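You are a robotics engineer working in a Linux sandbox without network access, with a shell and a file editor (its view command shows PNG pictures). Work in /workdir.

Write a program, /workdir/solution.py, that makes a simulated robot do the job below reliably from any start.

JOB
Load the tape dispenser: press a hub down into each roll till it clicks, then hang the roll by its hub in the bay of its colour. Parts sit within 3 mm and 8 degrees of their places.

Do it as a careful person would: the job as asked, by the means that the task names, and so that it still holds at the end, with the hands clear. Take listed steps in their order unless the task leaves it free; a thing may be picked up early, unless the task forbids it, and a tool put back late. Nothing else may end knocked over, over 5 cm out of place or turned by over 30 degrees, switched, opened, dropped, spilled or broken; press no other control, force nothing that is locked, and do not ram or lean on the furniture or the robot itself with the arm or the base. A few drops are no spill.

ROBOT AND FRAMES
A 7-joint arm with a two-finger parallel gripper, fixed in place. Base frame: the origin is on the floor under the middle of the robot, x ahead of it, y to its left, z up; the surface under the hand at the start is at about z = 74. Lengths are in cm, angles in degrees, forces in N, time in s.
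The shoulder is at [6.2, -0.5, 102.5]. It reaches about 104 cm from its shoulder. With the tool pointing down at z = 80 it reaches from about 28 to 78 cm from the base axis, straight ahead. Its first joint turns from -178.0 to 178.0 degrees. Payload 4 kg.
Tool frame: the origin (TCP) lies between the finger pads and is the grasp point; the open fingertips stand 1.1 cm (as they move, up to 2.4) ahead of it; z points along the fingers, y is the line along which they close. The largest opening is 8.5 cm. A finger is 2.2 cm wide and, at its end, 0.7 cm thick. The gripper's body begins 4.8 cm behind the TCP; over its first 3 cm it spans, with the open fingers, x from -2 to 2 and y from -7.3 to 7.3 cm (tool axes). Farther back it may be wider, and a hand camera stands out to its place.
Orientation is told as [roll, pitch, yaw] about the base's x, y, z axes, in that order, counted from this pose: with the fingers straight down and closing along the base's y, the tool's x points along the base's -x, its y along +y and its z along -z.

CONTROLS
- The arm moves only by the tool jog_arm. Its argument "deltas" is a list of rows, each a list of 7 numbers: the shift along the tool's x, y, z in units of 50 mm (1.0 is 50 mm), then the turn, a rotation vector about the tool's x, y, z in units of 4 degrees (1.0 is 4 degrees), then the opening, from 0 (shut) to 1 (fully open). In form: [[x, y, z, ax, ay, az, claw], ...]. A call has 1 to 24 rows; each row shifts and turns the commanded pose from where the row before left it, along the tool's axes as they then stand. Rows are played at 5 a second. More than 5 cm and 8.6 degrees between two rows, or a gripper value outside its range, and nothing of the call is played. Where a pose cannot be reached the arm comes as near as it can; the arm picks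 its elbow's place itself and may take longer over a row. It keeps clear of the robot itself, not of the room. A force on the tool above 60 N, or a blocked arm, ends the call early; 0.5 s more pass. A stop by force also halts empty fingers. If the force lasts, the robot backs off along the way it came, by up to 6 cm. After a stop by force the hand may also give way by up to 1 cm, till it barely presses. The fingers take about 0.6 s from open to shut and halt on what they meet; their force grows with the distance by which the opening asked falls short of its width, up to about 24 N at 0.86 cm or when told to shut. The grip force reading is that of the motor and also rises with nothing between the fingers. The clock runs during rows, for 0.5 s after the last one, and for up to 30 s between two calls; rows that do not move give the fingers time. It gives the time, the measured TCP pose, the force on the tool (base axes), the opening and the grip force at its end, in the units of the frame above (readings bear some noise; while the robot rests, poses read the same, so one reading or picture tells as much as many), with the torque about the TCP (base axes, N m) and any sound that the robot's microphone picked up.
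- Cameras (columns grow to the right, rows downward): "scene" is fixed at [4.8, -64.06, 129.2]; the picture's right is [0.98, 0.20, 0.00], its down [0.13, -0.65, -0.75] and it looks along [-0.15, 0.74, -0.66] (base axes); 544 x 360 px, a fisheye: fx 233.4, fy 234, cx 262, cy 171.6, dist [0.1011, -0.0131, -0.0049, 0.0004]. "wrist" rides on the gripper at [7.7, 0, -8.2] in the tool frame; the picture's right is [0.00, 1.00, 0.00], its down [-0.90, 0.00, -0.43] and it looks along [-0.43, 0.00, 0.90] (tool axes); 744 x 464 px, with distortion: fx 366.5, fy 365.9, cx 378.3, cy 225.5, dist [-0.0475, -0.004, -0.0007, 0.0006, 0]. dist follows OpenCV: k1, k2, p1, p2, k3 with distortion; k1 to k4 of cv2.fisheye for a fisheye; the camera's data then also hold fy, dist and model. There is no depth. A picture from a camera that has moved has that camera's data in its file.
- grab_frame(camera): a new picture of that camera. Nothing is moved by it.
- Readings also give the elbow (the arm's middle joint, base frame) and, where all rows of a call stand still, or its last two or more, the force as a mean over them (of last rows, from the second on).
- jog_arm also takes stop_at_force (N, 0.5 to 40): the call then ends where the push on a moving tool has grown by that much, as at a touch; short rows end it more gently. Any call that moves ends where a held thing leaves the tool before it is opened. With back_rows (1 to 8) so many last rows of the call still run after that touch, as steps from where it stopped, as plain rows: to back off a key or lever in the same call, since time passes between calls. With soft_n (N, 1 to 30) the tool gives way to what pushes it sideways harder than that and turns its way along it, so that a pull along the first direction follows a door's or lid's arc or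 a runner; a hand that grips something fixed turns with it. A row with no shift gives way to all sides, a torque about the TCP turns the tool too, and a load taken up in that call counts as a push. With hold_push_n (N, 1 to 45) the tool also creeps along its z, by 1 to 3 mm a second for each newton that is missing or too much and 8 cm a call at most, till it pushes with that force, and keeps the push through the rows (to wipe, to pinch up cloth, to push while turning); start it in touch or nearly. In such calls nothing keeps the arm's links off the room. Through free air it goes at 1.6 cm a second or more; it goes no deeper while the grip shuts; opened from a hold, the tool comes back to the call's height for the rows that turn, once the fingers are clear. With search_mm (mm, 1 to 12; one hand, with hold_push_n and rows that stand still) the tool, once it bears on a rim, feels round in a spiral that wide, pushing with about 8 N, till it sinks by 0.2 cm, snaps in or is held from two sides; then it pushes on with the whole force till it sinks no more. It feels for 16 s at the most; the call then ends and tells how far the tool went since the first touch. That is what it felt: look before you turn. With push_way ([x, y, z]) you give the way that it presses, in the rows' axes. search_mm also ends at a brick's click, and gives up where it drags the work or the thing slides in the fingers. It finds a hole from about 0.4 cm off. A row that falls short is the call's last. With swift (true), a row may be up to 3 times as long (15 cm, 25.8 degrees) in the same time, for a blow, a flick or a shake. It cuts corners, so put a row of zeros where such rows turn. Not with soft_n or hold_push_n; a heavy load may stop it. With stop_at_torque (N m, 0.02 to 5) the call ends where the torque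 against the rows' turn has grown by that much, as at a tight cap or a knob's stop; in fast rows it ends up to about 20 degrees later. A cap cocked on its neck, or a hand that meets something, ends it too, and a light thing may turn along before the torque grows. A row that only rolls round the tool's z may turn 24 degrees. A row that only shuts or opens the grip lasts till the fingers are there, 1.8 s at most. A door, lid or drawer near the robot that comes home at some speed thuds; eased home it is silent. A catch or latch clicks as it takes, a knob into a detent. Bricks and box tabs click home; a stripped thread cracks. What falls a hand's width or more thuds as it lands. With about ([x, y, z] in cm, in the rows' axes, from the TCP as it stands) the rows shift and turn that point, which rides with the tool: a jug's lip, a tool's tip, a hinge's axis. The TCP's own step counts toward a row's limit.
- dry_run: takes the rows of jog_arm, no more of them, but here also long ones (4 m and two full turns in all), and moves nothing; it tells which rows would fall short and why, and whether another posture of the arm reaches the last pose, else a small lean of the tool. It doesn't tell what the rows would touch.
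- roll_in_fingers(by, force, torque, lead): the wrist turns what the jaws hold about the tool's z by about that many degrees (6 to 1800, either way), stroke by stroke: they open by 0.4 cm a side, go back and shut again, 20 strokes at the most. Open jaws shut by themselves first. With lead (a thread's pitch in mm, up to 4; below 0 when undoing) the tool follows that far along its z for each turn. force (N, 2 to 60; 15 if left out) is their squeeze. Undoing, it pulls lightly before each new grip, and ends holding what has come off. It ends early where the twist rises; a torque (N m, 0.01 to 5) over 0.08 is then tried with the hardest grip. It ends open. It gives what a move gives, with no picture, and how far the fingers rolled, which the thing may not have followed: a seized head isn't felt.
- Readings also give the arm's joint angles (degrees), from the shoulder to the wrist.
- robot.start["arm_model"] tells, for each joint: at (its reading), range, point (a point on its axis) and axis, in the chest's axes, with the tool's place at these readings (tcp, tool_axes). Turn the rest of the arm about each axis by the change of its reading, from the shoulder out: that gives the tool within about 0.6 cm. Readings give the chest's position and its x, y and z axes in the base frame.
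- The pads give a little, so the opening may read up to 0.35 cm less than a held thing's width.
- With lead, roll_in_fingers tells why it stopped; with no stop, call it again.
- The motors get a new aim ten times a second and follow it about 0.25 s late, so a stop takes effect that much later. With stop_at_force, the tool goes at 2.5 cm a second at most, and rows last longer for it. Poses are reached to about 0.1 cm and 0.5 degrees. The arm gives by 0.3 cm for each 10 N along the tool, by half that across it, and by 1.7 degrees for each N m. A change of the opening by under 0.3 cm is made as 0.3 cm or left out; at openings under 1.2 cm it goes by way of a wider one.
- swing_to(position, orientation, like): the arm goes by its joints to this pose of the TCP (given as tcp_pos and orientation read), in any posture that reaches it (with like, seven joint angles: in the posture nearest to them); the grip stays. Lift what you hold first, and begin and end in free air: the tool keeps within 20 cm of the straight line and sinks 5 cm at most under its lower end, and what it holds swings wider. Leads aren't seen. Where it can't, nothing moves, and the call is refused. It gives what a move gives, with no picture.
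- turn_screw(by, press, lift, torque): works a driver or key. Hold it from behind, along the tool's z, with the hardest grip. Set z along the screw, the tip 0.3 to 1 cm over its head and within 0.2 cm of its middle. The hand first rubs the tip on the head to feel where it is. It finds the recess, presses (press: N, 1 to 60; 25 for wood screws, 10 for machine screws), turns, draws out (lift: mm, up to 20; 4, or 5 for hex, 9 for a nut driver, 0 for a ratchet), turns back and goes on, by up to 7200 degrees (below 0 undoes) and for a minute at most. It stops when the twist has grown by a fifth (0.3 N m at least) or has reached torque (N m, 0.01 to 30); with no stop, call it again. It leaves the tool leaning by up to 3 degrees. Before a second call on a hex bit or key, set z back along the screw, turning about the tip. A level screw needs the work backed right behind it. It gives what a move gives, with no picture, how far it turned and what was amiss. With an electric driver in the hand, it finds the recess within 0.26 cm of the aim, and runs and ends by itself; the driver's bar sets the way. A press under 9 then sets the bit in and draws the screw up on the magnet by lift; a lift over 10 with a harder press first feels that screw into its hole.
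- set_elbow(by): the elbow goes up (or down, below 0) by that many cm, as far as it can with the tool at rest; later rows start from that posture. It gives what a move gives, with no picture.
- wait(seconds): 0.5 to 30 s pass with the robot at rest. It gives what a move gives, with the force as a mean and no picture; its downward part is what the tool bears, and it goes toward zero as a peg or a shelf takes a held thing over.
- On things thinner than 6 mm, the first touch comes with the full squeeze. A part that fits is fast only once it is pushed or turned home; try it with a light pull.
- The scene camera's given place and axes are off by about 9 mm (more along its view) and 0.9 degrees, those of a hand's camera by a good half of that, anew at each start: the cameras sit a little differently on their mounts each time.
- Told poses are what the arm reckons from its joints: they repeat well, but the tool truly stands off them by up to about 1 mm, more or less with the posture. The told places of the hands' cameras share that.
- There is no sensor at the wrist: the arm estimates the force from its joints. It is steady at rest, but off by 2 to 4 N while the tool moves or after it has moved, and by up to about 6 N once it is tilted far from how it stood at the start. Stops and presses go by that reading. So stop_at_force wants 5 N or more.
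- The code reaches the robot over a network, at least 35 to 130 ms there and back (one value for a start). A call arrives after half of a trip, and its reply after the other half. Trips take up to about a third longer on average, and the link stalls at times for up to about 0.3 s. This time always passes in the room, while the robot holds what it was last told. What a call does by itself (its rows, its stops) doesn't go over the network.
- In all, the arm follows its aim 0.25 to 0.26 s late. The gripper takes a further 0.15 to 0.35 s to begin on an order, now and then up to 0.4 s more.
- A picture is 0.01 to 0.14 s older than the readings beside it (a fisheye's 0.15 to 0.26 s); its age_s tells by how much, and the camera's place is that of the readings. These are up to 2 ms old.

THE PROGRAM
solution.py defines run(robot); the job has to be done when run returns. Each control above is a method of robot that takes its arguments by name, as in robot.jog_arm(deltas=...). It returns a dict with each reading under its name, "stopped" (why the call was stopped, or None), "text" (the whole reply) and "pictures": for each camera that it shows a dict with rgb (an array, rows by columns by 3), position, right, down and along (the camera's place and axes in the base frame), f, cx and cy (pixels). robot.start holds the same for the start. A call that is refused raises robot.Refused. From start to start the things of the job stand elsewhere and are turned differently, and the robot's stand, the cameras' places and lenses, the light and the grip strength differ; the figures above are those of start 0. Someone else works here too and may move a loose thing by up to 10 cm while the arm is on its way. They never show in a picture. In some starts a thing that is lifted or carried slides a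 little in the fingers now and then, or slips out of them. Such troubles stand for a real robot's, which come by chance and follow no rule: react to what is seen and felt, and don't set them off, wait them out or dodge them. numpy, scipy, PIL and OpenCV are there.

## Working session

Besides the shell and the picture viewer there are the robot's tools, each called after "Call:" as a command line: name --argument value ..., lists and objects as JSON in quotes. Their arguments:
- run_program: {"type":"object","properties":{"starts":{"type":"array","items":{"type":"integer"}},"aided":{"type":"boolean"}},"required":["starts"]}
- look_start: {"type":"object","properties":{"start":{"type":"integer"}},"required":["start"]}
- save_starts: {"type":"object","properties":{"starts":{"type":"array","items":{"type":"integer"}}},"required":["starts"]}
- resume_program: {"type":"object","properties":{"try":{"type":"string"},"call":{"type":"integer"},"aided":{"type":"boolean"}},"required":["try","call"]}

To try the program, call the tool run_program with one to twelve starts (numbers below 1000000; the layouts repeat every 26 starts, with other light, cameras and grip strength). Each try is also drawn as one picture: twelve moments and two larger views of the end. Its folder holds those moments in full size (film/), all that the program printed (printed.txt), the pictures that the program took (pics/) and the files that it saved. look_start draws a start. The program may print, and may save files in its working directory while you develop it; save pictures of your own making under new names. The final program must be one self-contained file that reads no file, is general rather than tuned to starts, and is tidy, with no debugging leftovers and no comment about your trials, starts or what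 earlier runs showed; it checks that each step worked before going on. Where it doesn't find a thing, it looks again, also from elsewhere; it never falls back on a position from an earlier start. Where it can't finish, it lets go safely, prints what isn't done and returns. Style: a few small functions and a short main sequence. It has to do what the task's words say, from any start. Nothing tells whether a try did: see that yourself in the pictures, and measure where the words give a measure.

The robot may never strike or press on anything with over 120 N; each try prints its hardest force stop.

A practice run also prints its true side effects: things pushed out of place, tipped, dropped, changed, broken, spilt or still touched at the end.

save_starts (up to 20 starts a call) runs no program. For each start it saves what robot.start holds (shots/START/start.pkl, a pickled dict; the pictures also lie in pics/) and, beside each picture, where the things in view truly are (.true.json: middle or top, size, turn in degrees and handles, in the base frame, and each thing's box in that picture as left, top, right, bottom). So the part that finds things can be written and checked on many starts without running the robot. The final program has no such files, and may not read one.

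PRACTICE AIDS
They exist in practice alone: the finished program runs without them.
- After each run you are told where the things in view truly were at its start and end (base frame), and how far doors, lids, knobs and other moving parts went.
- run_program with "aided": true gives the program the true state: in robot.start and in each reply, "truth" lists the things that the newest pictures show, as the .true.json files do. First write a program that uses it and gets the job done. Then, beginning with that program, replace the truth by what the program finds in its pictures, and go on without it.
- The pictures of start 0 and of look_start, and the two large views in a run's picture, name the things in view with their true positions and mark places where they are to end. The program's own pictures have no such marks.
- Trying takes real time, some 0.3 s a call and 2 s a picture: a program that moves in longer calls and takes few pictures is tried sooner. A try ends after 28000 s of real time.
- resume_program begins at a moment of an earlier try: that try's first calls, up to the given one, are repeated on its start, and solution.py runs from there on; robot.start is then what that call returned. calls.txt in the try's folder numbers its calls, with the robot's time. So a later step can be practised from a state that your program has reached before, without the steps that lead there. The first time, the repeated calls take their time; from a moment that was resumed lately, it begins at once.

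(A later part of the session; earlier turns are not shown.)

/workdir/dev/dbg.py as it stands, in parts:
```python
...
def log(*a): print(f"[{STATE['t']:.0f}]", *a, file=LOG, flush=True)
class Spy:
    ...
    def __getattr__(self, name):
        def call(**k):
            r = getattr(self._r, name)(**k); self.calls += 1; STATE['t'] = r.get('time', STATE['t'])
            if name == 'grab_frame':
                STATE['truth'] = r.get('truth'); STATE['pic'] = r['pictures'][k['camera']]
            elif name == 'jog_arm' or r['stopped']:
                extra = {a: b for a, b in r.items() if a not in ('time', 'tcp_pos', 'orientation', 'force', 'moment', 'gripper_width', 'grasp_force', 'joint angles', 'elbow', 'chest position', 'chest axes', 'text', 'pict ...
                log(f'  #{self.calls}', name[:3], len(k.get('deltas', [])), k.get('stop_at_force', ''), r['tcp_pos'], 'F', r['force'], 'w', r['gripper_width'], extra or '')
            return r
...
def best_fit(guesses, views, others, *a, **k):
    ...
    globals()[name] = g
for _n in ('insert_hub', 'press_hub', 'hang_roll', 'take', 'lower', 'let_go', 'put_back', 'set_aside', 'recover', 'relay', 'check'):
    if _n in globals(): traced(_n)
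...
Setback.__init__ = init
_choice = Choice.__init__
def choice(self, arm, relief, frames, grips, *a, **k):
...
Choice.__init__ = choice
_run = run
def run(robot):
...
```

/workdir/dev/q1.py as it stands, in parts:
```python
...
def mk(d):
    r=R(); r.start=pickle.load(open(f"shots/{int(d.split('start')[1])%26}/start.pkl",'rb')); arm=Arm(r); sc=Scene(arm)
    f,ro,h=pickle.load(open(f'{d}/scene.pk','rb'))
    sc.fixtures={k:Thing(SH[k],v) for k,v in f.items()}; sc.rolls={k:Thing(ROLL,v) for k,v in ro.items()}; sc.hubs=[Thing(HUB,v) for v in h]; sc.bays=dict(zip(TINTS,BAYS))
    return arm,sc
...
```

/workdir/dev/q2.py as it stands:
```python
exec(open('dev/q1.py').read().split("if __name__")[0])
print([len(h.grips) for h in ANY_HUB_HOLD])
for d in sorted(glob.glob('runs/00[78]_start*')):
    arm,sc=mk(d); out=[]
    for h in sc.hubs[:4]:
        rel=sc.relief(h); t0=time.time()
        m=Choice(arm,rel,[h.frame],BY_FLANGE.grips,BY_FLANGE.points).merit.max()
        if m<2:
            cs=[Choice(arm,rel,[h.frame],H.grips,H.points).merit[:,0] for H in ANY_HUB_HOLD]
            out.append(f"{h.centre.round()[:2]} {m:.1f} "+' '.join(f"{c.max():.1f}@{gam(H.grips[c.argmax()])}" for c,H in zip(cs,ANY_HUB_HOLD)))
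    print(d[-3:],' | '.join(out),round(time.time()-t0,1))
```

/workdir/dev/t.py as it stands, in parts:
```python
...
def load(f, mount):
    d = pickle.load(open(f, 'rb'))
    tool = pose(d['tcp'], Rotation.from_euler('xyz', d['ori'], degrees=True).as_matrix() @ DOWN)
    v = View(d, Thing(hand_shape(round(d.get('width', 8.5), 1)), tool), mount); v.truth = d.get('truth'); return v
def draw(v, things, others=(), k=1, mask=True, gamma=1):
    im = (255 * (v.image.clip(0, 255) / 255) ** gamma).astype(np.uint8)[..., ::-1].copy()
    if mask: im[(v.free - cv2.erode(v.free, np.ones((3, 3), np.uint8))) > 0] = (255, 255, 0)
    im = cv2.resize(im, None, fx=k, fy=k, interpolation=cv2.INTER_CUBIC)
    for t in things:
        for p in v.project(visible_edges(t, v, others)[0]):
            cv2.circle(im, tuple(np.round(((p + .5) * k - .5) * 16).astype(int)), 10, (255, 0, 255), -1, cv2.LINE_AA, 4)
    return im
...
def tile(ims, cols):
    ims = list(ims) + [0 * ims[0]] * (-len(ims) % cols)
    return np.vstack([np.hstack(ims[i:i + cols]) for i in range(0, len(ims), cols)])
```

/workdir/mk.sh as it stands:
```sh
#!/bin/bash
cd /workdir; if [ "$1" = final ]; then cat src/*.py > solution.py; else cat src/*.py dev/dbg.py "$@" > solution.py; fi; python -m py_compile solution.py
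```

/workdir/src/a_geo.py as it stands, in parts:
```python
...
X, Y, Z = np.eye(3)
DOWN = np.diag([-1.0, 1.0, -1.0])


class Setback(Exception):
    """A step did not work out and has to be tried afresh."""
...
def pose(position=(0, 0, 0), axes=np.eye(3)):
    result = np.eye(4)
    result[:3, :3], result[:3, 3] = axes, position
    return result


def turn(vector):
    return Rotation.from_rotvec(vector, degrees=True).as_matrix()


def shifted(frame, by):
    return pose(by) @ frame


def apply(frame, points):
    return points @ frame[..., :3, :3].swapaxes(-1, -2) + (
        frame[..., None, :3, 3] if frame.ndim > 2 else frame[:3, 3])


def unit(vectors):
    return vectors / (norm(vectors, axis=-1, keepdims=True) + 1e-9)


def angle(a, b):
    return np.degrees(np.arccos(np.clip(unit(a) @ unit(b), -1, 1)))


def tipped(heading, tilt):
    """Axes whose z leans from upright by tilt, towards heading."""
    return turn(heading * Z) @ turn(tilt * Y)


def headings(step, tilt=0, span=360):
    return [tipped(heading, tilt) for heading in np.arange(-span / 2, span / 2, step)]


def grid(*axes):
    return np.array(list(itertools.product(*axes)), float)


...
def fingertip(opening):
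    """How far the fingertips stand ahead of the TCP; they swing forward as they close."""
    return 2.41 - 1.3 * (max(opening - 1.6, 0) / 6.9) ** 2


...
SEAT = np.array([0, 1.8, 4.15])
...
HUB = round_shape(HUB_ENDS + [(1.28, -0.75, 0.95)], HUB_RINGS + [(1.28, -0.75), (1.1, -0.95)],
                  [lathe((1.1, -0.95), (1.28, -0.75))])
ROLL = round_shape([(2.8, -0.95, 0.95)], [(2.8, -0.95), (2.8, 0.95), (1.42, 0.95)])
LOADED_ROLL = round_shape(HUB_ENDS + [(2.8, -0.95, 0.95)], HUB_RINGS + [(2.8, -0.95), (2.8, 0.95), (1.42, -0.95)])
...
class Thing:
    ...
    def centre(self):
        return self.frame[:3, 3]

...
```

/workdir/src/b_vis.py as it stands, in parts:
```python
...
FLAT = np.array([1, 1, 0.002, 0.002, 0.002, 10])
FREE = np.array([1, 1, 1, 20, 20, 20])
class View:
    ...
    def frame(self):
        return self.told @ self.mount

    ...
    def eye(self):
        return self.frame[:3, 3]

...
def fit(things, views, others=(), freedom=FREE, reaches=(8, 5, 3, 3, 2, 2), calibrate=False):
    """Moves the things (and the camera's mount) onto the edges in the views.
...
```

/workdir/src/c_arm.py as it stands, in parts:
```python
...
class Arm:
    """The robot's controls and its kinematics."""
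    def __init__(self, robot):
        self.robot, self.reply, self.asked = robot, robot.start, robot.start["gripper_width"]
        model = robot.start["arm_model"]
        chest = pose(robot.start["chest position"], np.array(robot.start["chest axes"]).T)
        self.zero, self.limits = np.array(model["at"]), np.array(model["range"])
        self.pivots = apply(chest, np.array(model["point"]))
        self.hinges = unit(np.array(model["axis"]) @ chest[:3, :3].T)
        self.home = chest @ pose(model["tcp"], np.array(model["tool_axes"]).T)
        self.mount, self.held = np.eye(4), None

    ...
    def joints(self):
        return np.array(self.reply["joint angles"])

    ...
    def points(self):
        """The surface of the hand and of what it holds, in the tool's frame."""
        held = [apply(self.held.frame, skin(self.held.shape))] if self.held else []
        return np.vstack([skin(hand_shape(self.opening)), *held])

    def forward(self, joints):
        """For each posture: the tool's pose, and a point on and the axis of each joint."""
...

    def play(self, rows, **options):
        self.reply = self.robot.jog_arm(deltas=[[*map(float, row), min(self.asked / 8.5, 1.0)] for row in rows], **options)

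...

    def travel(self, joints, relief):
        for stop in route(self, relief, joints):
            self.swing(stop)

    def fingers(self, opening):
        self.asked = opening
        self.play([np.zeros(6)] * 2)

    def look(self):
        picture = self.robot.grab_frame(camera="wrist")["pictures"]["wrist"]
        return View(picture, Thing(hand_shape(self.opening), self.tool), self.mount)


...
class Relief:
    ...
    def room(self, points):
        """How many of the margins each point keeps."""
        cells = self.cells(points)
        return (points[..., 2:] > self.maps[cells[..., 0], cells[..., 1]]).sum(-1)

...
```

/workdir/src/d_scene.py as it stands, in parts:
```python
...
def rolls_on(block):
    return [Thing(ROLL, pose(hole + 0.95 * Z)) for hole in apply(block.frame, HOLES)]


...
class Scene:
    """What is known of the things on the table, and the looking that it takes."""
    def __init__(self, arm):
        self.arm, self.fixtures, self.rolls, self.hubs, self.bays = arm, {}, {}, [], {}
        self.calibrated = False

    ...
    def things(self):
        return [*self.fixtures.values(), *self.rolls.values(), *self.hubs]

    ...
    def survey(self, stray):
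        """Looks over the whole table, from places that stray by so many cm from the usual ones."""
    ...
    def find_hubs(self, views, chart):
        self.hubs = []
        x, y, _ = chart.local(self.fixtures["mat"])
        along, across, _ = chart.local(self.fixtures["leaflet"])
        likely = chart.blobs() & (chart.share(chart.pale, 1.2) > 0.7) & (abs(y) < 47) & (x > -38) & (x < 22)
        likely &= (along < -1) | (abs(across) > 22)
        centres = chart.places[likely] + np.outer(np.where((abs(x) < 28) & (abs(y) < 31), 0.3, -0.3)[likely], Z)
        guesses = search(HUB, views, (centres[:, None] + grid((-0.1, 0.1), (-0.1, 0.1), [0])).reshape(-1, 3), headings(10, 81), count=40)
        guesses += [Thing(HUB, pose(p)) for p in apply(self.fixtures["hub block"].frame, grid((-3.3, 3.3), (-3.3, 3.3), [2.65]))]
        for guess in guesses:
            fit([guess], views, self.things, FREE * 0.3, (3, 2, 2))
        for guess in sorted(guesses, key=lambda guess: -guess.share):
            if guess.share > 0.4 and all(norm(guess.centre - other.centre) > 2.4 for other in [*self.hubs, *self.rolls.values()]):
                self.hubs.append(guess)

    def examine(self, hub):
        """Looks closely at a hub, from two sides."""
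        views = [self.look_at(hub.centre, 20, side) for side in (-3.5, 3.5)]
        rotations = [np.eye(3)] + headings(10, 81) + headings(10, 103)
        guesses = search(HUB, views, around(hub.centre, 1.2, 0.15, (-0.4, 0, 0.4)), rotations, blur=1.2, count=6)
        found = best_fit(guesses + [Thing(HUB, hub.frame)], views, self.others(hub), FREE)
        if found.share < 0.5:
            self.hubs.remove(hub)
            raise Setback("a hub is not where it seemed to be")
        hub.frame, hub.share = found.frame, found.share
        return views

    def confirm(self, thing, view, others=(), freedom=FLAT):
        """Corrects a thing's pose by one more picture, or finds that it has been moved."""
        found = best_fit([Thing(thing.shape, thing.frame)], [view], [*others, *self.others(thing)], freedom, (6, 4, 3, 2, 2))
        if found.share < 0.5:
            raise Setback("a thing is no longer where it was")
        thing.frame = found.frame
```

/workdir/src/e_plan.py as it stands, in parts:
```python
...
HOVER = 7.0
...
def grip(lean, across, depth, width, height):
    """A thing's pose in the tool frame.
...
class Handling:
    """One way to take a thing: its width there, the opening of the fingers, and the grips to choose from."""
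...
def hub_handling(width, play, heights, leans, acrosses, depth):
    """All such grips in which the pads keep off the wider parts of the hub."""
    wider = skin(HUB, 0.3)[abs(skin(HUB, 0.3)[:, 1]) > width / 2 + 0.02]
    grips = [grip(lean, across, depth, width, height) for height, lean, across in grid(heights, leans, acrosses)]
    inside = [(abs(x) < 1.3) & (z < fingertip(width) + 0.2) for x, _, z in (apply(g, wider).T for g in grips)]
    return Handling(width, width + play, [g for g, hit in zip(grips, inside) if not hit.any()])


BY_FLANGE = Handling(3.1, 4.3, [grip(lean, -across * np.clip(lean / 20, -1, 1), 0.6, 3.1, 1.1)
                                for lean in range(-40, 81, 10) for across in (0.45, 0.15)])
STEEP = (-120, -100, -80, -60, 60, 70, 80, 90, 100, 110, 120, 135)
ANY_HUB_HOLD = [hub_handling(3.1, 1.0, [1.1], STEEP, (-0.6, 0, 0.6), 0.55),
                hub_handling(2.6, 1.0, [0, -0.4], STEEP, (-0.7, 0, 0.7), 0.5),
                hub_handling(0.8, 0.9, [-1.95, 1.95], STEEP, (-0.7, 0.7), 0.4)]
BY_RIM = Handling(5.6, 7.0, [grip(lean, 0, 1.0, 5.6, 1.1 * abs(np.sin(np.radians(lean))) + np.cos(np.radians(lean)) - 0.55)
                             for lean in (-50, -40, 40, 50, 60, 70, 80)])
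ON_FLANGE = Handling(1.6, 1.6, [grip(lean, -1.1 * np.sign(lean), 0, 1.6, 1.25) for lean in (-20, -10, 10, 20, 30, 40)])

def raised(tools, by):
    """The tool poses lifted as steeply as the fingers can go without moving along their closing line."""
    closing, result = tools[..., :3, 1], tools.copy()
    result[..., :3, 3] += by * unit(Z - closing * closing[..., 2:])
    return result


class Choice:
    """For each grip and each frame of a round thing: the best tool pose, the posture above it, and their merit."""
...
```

```bash
cd /workdir && cat > dev/v5.py <<'EOF'
exec(open('dev/q1.py').read().split("if __name__")[0])
ims=[]
for d,i in (('125',2),('104',3),('129',2)):
    d='runs/008_start'+d; arm,sc=mk(d); v=load(f'{d}/h{i}0.pkl',np.load(f'{d}/mount.npy'))
    ims.append(draw(v,sc.things,sc.things)[:,100:-100])
cv2.imwrite('pics/m.png',tile(ims,3))
EOF
python dev/v5.py
```

```text
(no output)
```

View /workdir/pics/m.png

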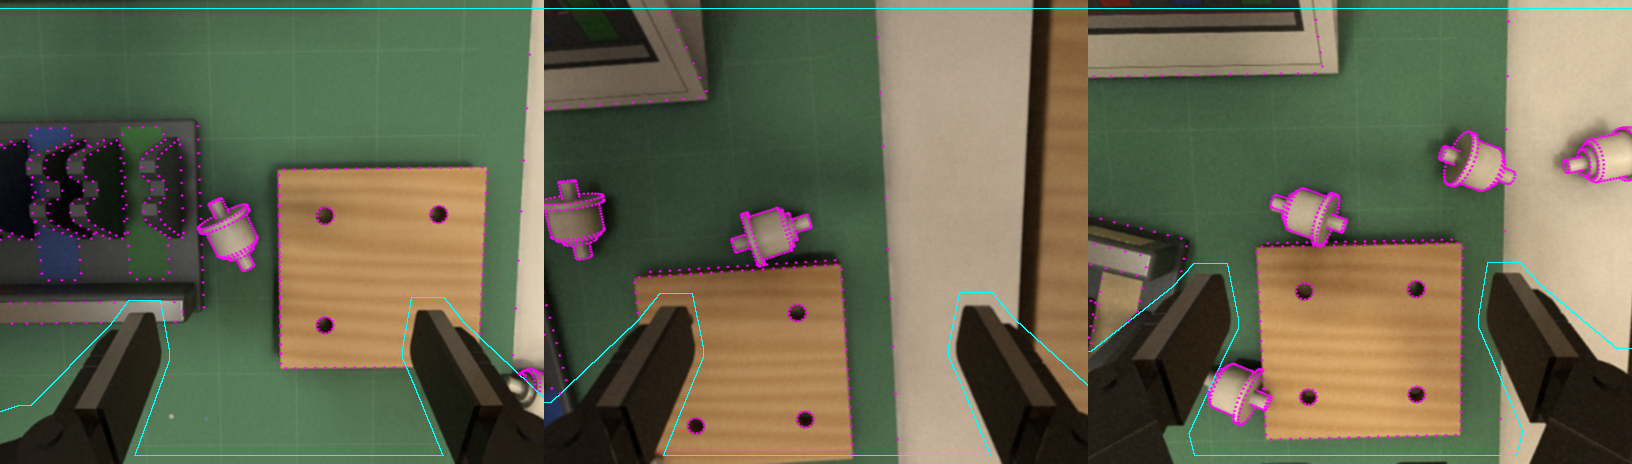

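```bash
cd /workdir && python - <<'EOF'
s=open('src/e_plan.py').read()
s=s.replace('''                hub_handling(0.8, 0.9, [-1.95, 1.95], STEEP, (-0.7, 0.7), 0.4)]
BY_RIM = Handling(5.6, 7.0, [grip(lean, 0, 1.0, 5.6, 1.1 * abs(np.sin(np.radians(lean))) + np.cos(np.radians(lean)) - 0.55)
                             for lean in (-50, -40, 40, 50, 60, 70, 80)])
''','''                hub_handling(0.8, 0.9, [-1.95, 1.95], STEEP, (-0.7, 0.7), 0.4),
                Handling(4.5, 5.4, [pose((across, 0, fingertip(4.5) - 0.45), turn(side * X))
                                    for across, side in grid((-0.6, 0, 0.6), (-90, 90))])]
RIM_GRIPS = [grip(lean, 0, 1.0, 5.6, 1.1 * abs(np.sin(np.radians(lean))) + np.cos(np.radians(lean)) - 0.55)
             for lean in (-50, -40, -20, 20, 40, 50, 60, 70, 80)]
BY_RIM = Handling(5.6, 7.0, RIM_GRIPS + [g @ OVER for g in RIM_GRIPS])
''')
s+='''

class Move:
    """The best way to take a thing with one handling and to set it down in one of the goal frames."""

    def __init__(self, scene, thing, handling, goals, bonus=0, target=None):
        self.thing, self.handling, self.target, self.merit = thing, handling, target, -np.inf
        picks = Choice(scene.arm, scene.relief(thing), [thing.frame], handling.grips, handling.points)
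        best = [i for i in np.argsort(-picks.merit[:, 0])[:12] if np.isfinite(picks.merit[i, 0])]
        if best and len(goals):
            places = Choice(scene.arm, scene.relief(thing, target), goals, handling.grips[best], handling.points)
            merit = picks.merit[best] + places.merit + bonus
            i, j = np.unravel_index(merit.argmax(), merit.shape)
            self.merit, self.grip, self.goal = merit[i, j], handling.grips[best[i]], goals[j]
            self.pick, self.above_pick, self.above_goal = picks.tool[best[i], 0], picks.joints[best[i], 0], places.joints[i, j]


def best_move(moves):
    return max(moves, key=lambda move: move.merit)


def resting_places(scene, thing):
    """Frames in which a thing can be set down in the open, and how handy each is for taking it up again."""
    relief = scene.relief(thing)
    spots = apply(scene.fixtures["mat"].frame, grid(np.arange(-22, 0, 3), np.arange(-24, 25, 3), [0.6]))
    spots = spots[relief.room(spots + 4.2 * Z) >= 6]
    spots = spots[np.argsort(norm(spots[:, :2] - (58, 0), axis=1))[:24:2]]
    if thing.shape is HUB:
        frames = np.array([pose(spot + 1.45 * Z, tipped(heading, 81)) for spot in spots for heading in range(90, 271, 45)])
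        return frames, Choice(scene.arm, relief, frames, BY_FLANGE.grips[-5:-4], BY_FLANGE.points).merit[0]
    holes = [roll.frame for roll in rolls_on(scene.fixtures["roll block"]) if relief.room(roll.centre) > 1]
    frames = [shifted(hole, 0.1 * Z) @ side for hole in holes for side in (np.eye(4), OVER)]
    if thing.shape is LOADED_ROLL:
        frames += [pose(spot + 2.25 * Z, axes) for spot in spots[:3] for tilt in (28, 152) for axes in headings(90, tilt)]
    return np.array(frames), 2.0 * (np.arange(len(frames)) < 2 * len(holes))
'''
open('src/e_plan.py','w').write(s)

s=open('src/a_geo.py').read()
s=s.replace("DOWN = np.diag([-1.0, 1.0, -1.0])\n","DOWN = np.diag([-1.0, 1.0, -1.0])\nOVER = np.diag([-1.0, 1.0, -1.0, 1.0])\n")
open('src/a_geo.py','w').write(s)

s=open('src/c_arm.py').read()
s=s.replace("self.mount, self.held = np.eye(4), None","self.mount, self.held, self.ordered = np.eye(4), None, self.tool")
a=s.index("    def play(self"); b=s.index("    def travel(")
s=s[:a]+'''    def note(self, reply):
        self.reply = reply
        if reply["stopped"]:
            self.ordered = self.tool
        if self.held and (self.opening < self.asked + 0.25 or "left the tool" in str(reply["stopped"])):
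            self.held = None
            raise Setback("the thing is not in the fingers")

    def play(self, rows, **options):
        self.note(self.robot.jog_arm(deltas=[[*map(float, row), min(self.asked / 8.5, 1.0)] for row in rows], **options))

    def slide(self, goal, step=2.0, force=None):
        """Moves the tool straight to a pose. Returns False if something stopped it on the way."""
        change, self.ordered = inv(self.ordered) @ goal, goal
        twist = Rotation.from_matrix(change[:3, :3]).as_rotvec(degrees=True)
        count = int(max(norm(change[:3, 3]) / step, norm(twist) / 4)) + 1
        rows = [np.r_[change[:3, 3] @ turn(twist * i / count) / 5, twist / 4] / count for i in range(count)]
        for first in range(0, count, 24):
            self.play(rows[first:first + 24], **({"stop_at_force": force} if force else {}))
            if self.reply["stopped"]:
                return False
        return True

    def swing(self, joints):
        goal = self.forward(joints[None])[0][0]
        angles = Rotation.from_matrix(goal[:3, :3] @ DOWN).as_euler("xyz", True)
        try:
            reply = self.robot.swing_to(position=goal[:3, 3].tolist(), orientation=angles.tolist(), like=joints.tolist())
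        except self.robot.Refused as refusal:
            raise Setback(f"a move was refused: {refusal}")
        self.ordered = goal
        self.note(reply)
        if reply["stopped"]:
            raise Setback(f"a move was stopped: {reply['stopped']}")

'''+s[b:]
open('src/c_arm.py','w').write(s)
EOF
cat > src/f_job.py <<'EOF'
# ---------------------------------------------------------------- the job

def lower(arm, tool, force=8):
    """Comes down to a tool pose, feeling for the last part of the way. Returns by how much it fell short."""
    if arm.slide(raised(tool, 3.2), 0.5, 12):
        arm.slide(tool, 0.15, force)
    return arm.tool[2, 3] - tool[2, 3]


def fetch(scene, move):
    """Takes a thing up and brings it above its goal."""
    arm, thing, handling = scene.arm, move.thing, move.handling
    arm.fingers(handling.opening)
    arm.travel(move.above_pick, scene.relief())
    before = thing.frame
    scene.confirm(thing, arm.look())
    if lower(arm, thing.frame @ inv(before) @ move.pick) > 0.3:
        raise Setback("the fingers met something")
    arm.fingers(max(handling.width - 1.1, 0))
    arm.held = Thing(thing.shape, move.grip)
    arm.slide(raised(arm.ordered, HOVER), 0.8)
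    scene.lifted = thing
    arm.travel(move.above_goal, scene.relief())


def locate_held(scene, view):
    """Measures how the held thing sits in the fingers, and returns it as it stands in the room."""
    arm = scene.arm
    found = best_fit([Thing(arm.held.shape, arm.tool @ arm.held.frame)], [view], [view.hand], FREE, (14, 10, 6, 4, 3, 2, 2))
    if found.share < 0.4:
        raise Setback("the held thing is not where it should be")
    arm.held.frame = inv(arm.tool) @ found.frame
    return found


def aligned(arm, goal):
    """The tool pose nearest to the present one that brings the held thing to the goal, in any spin about its axis."""
    axis = (arm.tool @ arm.held.frame)[:3, 2]
    axes = turn(unit(np.cross(axis, goal[:3, 2])) * angle(axis, goal[:3, 2])) @ arm.tool[:3, :3]
    return pose(goal[:3, 3] - axes @ arm.held.frame[:3, 3], axes)


def let_go(scene, opening):
    arm, thing = scene.arm, scene.lifted
    thing.frame, arm.held, scene.lifted = arm.tool @ arm.held.frame, None, None
    arm.fingers(opening)
    arm.slide(raised(arm.ordered, HOVER), 1.0)


def insert_hub(scene, hub, rolls):
    scene.examine(hub)
    move = best_move(Move(scene, hub, BY_FLANGE, [shifted(roll.frame, Z)], norm(roll.centre[:2]) / 15 - 5, roll) for roll in rolls)
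    if move.merit < 2.8:
        goals, bonus = resting_places(scene, hub)
        aside = best_move(Move(scene, hub, handling, goals, bonus - 3.5 - 0.3 * i) for i, handling in enumerate(ANY_HUB_HOLD))
        if aside.merit > move.merit:
            fetch(scene, aside)
            lower(scene.arm, aligned(scene.arm, aside.goal))
            return let_go(scene, aside.handling.opening)
    if move.merit == -np.inf:
        raise Setback("no grip")
    fetch(scene, move)
    arm, roll = scene.arm, move.target
    view = arm.look()
    scene.confirm(roll, view, [locate_held(scene, view)])
    tool = aligned(arm, roll.frame)
    lowest = apply(tool, BY_FLANGE.points[BY_FLANGE.points[:, 2] > 0])[:, 2].min()
    short = lower(arm, shifted(tool, (roll.centre[2] + 0.95 + 0.2 - lowest) * Z))
    let_go(scene, BY_FLANGE.opening)
    scene.hubs.remove(hub)
    roll.shape = LOADED_ROLL
    press_hub(scene, roll)


def press_hub(scene, roll):
    arm = scene.arm
    choice = Choice(arm, scene.relief(roll), [roll.frame], ON_FLANGE.grips, ON_FLANGE.points)
    index = choice.merit.argmax()
    arm.fingers(ON_FLANGE.opening)
    arm.travel(choice.joints[index, 0], scene.relief())
    before = roll.frame
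    scene.confirm(roll, arm.look())
    tool = roll.frame @ inv(before) @ choice.tool[index, 0]
    lower(arm, tool, 6)
    arm.slide(shifted(tool, -1.8 * Z), 0.08, 30)
    arm.slide(raised(tool, HOVER), 1.0)
    scene.confirm(roll, arm.look())


def hang_roll(scene, name):
    arm, roll, dispenser = scene.arm, scene.rolls[name], scene.fixtures["dispenser"]
    seats = [pose(SEAT + scene.bays[name] * X, tipped(heading, 90)) for heading in (0, 180)]
    move = Move(scene, roll, BY_RIM, dispenser.frame @ seats, (1, 0))
    if move.merit == -np.inf:
        raise Setback("no grip")
    fetch(scene, move)
    view, before = arm.look(), dispenser.frame
    scene.confirm(dispenser, view, [locate_held(scene, view)])
    short = lower(arm, aligned(arm, dispenser.frame @ inv(before) @ move.goal))
    let_go(scene, BY_RIM.opening)
    scene.confirm(roll, arm.look(), freedom=FREE)


def run(robot):
    scene = Scene(Arm(robot))
    scene.survey(0)
    while bare := [roll for roll in scene.rolls.values() if roll.shape is ROLL]:
        insert_hub(scene, scene.hubs[0], bare)
    for name in ("green", "red", "blue", "cream"):
        hang_roll(scene, name)
EOF
python - <<'EOF'
s=open('/workdir/src/d_scene.py').read()
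s=s.replace("self.calibrated = False","self.calibrated, self.lifted = False, None")
s=s.replace("return [*self.fixtures.values(), *self.rolls.values(), *self.hubs]","return [t for t in (*self.fixtures.values(), *self.rolls.values(), *self.hubs) if t is not self.lifted]")
s=s.replace('''        rotations = [np.eye(3)] + headings(10, 81) + headings(10, 103)
''','''        if hub.axis[2] > 0.98:
            return self.confirm(hub, views[1])
        rotations = headings(10, 81) + headings(10, 103)
''').replace("        return views\n","")
s=s.replace("fit([guess], views, self.things, FREE * 0.3, (3, 2, 2))","fit([guess], views, self.things, FLAT if guess.axis[2] > 0.98 else FREE * 0.3, (3, 2, 2))")
open('/workdir/src/d_scene.py','w').write(s)
s=open('/workdir/dev/dbg.py').read()
s=s.replace("and b and 'joints allow' not in a}","and b and 'joints allow' not in a and not a.startswith('stopped in')}\n                if r['stopped']: extra['stopped'] = r['stopped'][:60]")
a=s.index("_choice = Choice"); b=s.index("_run = run")
s=s[:a]+'''_move = Move.__init__
def move(self, scene, thing, handling, *a, **k):
    _move(self, scene, thing, handling, *a, **k)
    if self.merit > -99: log(f"move w{handling.width} merit {self.merit:.1f} lean {np.degrees(np.arctan2(self.grip[0, 2], -self.grip[2, 2])):.0f}", self.goal[:3, 3], self.goal[:3, 2])
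Move.__init__ = move
_slide = Arm.slide
def slide(self, goal, *a, **k):
    r = _slide(self, goal, *a, **k); log('     off', (self.tool - goal)[:3, 3], f'{np.degrees(Rotation.from_matrix(self.tool[:3, :3] @ goal[:3, :3].T).magnitude()):.1f}'); return r
Arm.slide = slide
'''+s[b:]
s=s.replace("'take', 'lower'","'fetch', 'lower'")
open('/workdir/dev/dbg.py','w').write(s)
EOF
sed -i 's/if m<2:/if m<0:/' dev/q2.py; python dev/q2.py | grep '\[' ; ./mk.sh
```

```text
[36, 23, 6, 6]
rt3 [59. -7.] -inf 1.0@135 0.9@70 -inf@-100 -inf@180 0.2
104 [ 78. -11.] -inf -inf@-120 -inf@-120 -1.7@90 1.5@180 | [79.  1.] -inf 2.5@90 2.5@90 3.0@90 1.0@180 0.0
106 [ 55. -15.] -inf -inf@-120 2.5@80 1.5@90 -inf@180 0.3
109 [72. -1.] -0.0 1.0@80 3.0@80 1.5@80 2.0@180 0.1
111 [ 66. -12.] -inf -inf@-120 2.5@-80 1.0@90 -1.7@180 | [ 49. -10.] -2.2 1.3@110 2.5@-80 1.4@90 1.0@180 0.0
116 [ 74. -32.] -1.3 1.4@-60 2.4@-60 1.0@-80 0.9@180 0.1
120 [ 63. -14.] -inf 0.9@70 2.5@-80 -inf@-100 -inf@180 0.0
121 [ 70. -22.] -inf 1.5@-80 2.5@-80 1.0@90 -inf@180 0.1
125 [70. -0.] -inf -inf@-120 -inf@-120 -inf@-100 1.0@180 0.1
128 [78. -6.] -inf 2.5@70 2.5@70 -inf@-100 -1.5@180 0.1
129 [55. -0.] -inf 0.3@-80 2.5@80 1.5@90 -inf@180 | [65. -5.] -inf -2.4@70 -inf@-120 1.5@90 0.9@180 0.0
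```

Call:
run_program --starts '[129,128,121]' --aided true

```text
start 129: the program ran to its end; ended at 108 s after 40 calls; force stops 0; side effects: dispenser hub is still touched; picture: runs/011_start129/film.png
truly, at the start (base frame, cm): tape dispenser middle [60.9, 14.6, 77.1], turned 76.0 degrees; cream tape roll middle [61.5, 41.0, 77.1], turned -89.0 degrees; red tape roll middle [52.3, 40.9, 77.1], turned -89.0 degrees; blue tape roll middle [61.6, 31.8, 77.1], turned -89.0 degrees; green tape roll middle [52.4, 31.7, 77.1], turned -89.0 degrees; tape hub middle [54.8, -0.5, 76.0], turned 117.0 degrees; tape hub middle [68.6, -22.7, 75.3], turned -1.0 degrees; tape hub middle [65.4, -5.2, 76.0], turned 107.0 degrees; tape hub middle [68.1, -14.8, 75.9], turned -58.0 degrees; roll block middle [57.0, 36.4, 75.4], turned -89.0 degrees
truly, at the end (base frame, cm): tape dispenser middle [60.9, 14.6, 77.1], turned 76.0 degrees; cream tape roll middle [61.5, 41.0, 77.1], turned -89.0 degrees; red tape roll middle [52.3, 40.9, 77.1], turned -89.0 degrees; blue tape roll middle [61.6, 31.8, 77.1], turned -89.0 degrees; green tape roll middle [52.4, 31.7, 77.1], turned -89.0 degrees; tape hub middle [54.8, -0.5, 76.0], turned 117.0 degrees; tape hub middle [68.6, -22.7, 75.3], turned -1.0 degrees; tape hub middle [65.4, -5.2, 76.0], turned 107.0 degrees; tape hub middle [52.5, 40.9, 84.8], turned -149.0 degrees; roll block middle [57.0, 36.4, 75.4], turned -89.0 degrees; yellow t-shirt middle [65.3, 68.0, 77.5], its own corners (two of the hem, then the upper outer ends) [[57.2, 68.5, 74.2], [64.8, 70.3, 74.1], [66.9, 58.2, 74.1], [59.2, 75.3, 74.3]], the middle of its top edge [74.4, 62.8, 74.2], 17% lying open; green craft board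 middle [65.3, 14.0, 74.3], turned -89.0 degrees; dispenser leaflet middle [82.8, 14.2, 87.9], turned -89.0 degrees
EXC Setback('the held thing is not where it should be')

start 128: the program ran to its end; ended at 412 s after 159 calls; force stops 0; side effects: none; picture: runs/011_start128/film.png
truly, at the start (base frame, cm): tape dispenser middle [73.6, 10.2, 77.1], turned -95.0 degrees; cream tape roll middle [77.5, 37.1, 77.1], turned -95.0 degrees; red tape roll middle [68.3, 37.9, 77.1], turned -95.0 degrees; blue tape roll middle [76.6, 27.9, 77.1], turned -95.0 degrees; green tape roll middle [67.5, 28.8, 77.1], turned -95.0 degrees; tape hub middle [60.1, -5.5, 75.9], turned 173.0 degrees; tape hub middle [67.2, -23.1, 75.3], turned -24.0 degrees; tape hub middle [77.5, -5.7, 75.9], turned -6.0 degrees; tape hub middle [73.4, -27.2, 75.3], turned -103.0 degrees
truly, at the end (base frame, cm): tape dispenser middle [73.6, 10.2, 77.1], turned -95.0 degrees; cream tape roll middle [77.4, 37.0, 77.1], turned -95.0 degrees; red tape roll middle [68.3, 37.9, 77.1], turned -95.0 degrees; blue tape roll middle [76.5, 27.9, 77.1], turned -96.0 degrees; green tape roll middle [67.5, 28.8, 77.1], turned -92.0 degrees; tape hub middle [68.3, 37.9, 77.1], turned 147.0 degrees; tape hub middle [67.5, 28.8, 77.1], turned -159.0 degrees; tape hub middle [77.4, 37.0, 77.1], turned -162.0 degrees; tape hub middle [76.5, 27.9, 77.1], turned -171.0 degrees; roll block middle [72.5, 32.9, 75.4], turned -95.0 degrees; green craft board middle [78.4, 9.8, 74.3], turned -95.0 degrees; yellow t-shirt middle [75.3, 63.0, 77.5], its own corners (two of the hem, then the upper outer ends) [[67.2, 63.5, 74.2], [74.8, 65.3, 74.1], [76.9, 53.2, 74.1], [69.2, 70.3,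 74.3]], the middle of its top edge [84.5, 57.7, 74.2], 17% lying open; dispenser leaflet middle [95.9, 8.2, 87.9], turned -95.0 degrees; hub block middle [68.4, -11.4, 75.3], turned -95.0 degrees
EXC Setback('the thing is not in the fingers')

start 121: the program ran to its end; ended at 412 s after 145 calls; force stops 0; side effects: none; picture: runs/011_start121/film.png
truly, at the start (base frame, cm): tape dispenser middle [64.1, 5.4, 77.1], turned -6.0 degrees; cream tape roll middle [69.6, 34.5, 77.1], turned -90.0 degrees; red tape roll middle [60.4, 34.5, 77.1], turned -90.0 degrees; blue tape roll middle [69.7, 25.3, 77.1], turned -90.0 degrees; green tape roll middle [60.5, 25.3, 77.1], turned -90.0 degrees; tape hub middle [61.9, -11.3, 77.2], turned -90.0 degrees; tape hub middle [54.2, -33.3, 75.4], turned -114.0 degrees; tape hub middle [76.9, -15.5, 75.9], turned 84.0 degrees; tape hub middle [70.3, -22.2, 76.0], turned -44.0 degrees; hub block middle [65.2, -14.6, 75.3], turned -90.0 degrees
truly, at the end (base frame, cm): tape dispenser middle [64.1, 5.4, 77.1], turned -6.0 degrees; cream tape roll middle [69.6, 34.5, 77.1], turned -90.0 degrees; red tape roll middle [60.4, 34.4, 77.1], turned -90.0 degrees; blue tape roll middle [69.7, 25.4, 77.1], turned -90.0 degrees; green tape roll middle [60.5, 25.3, 77.1], turned -90.0 degrees; tape hub middle [69.6, 34.5, 77.1], turned -49.0 degrees; tape hub middle [54.2, -33.3, 75.4], turned -114.0 degrees; tape hub middle [60.4, 34.4, 77.1], turned -170.0 degrees; tape hub middle [69.7, 25.4, 77.1], turned -129.0 degrees; hub block middle [65.2, -14.6, 75.3], turned -90.0 degrees; red mini frame middle [71.9, -61.5, 74.7], turned -90.0 degrees; green mini frame middle [82.9, -61.5, 74.7], turned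 -90.0 degrees; green craft board middle [73.1, 7.4, 74.3], turned -90.0 degrees; yellow rib middle [57.6, -43.4, 42.4], turned -90.0 degrees
EXC Setback('a hub is not where it seemed to be')
```

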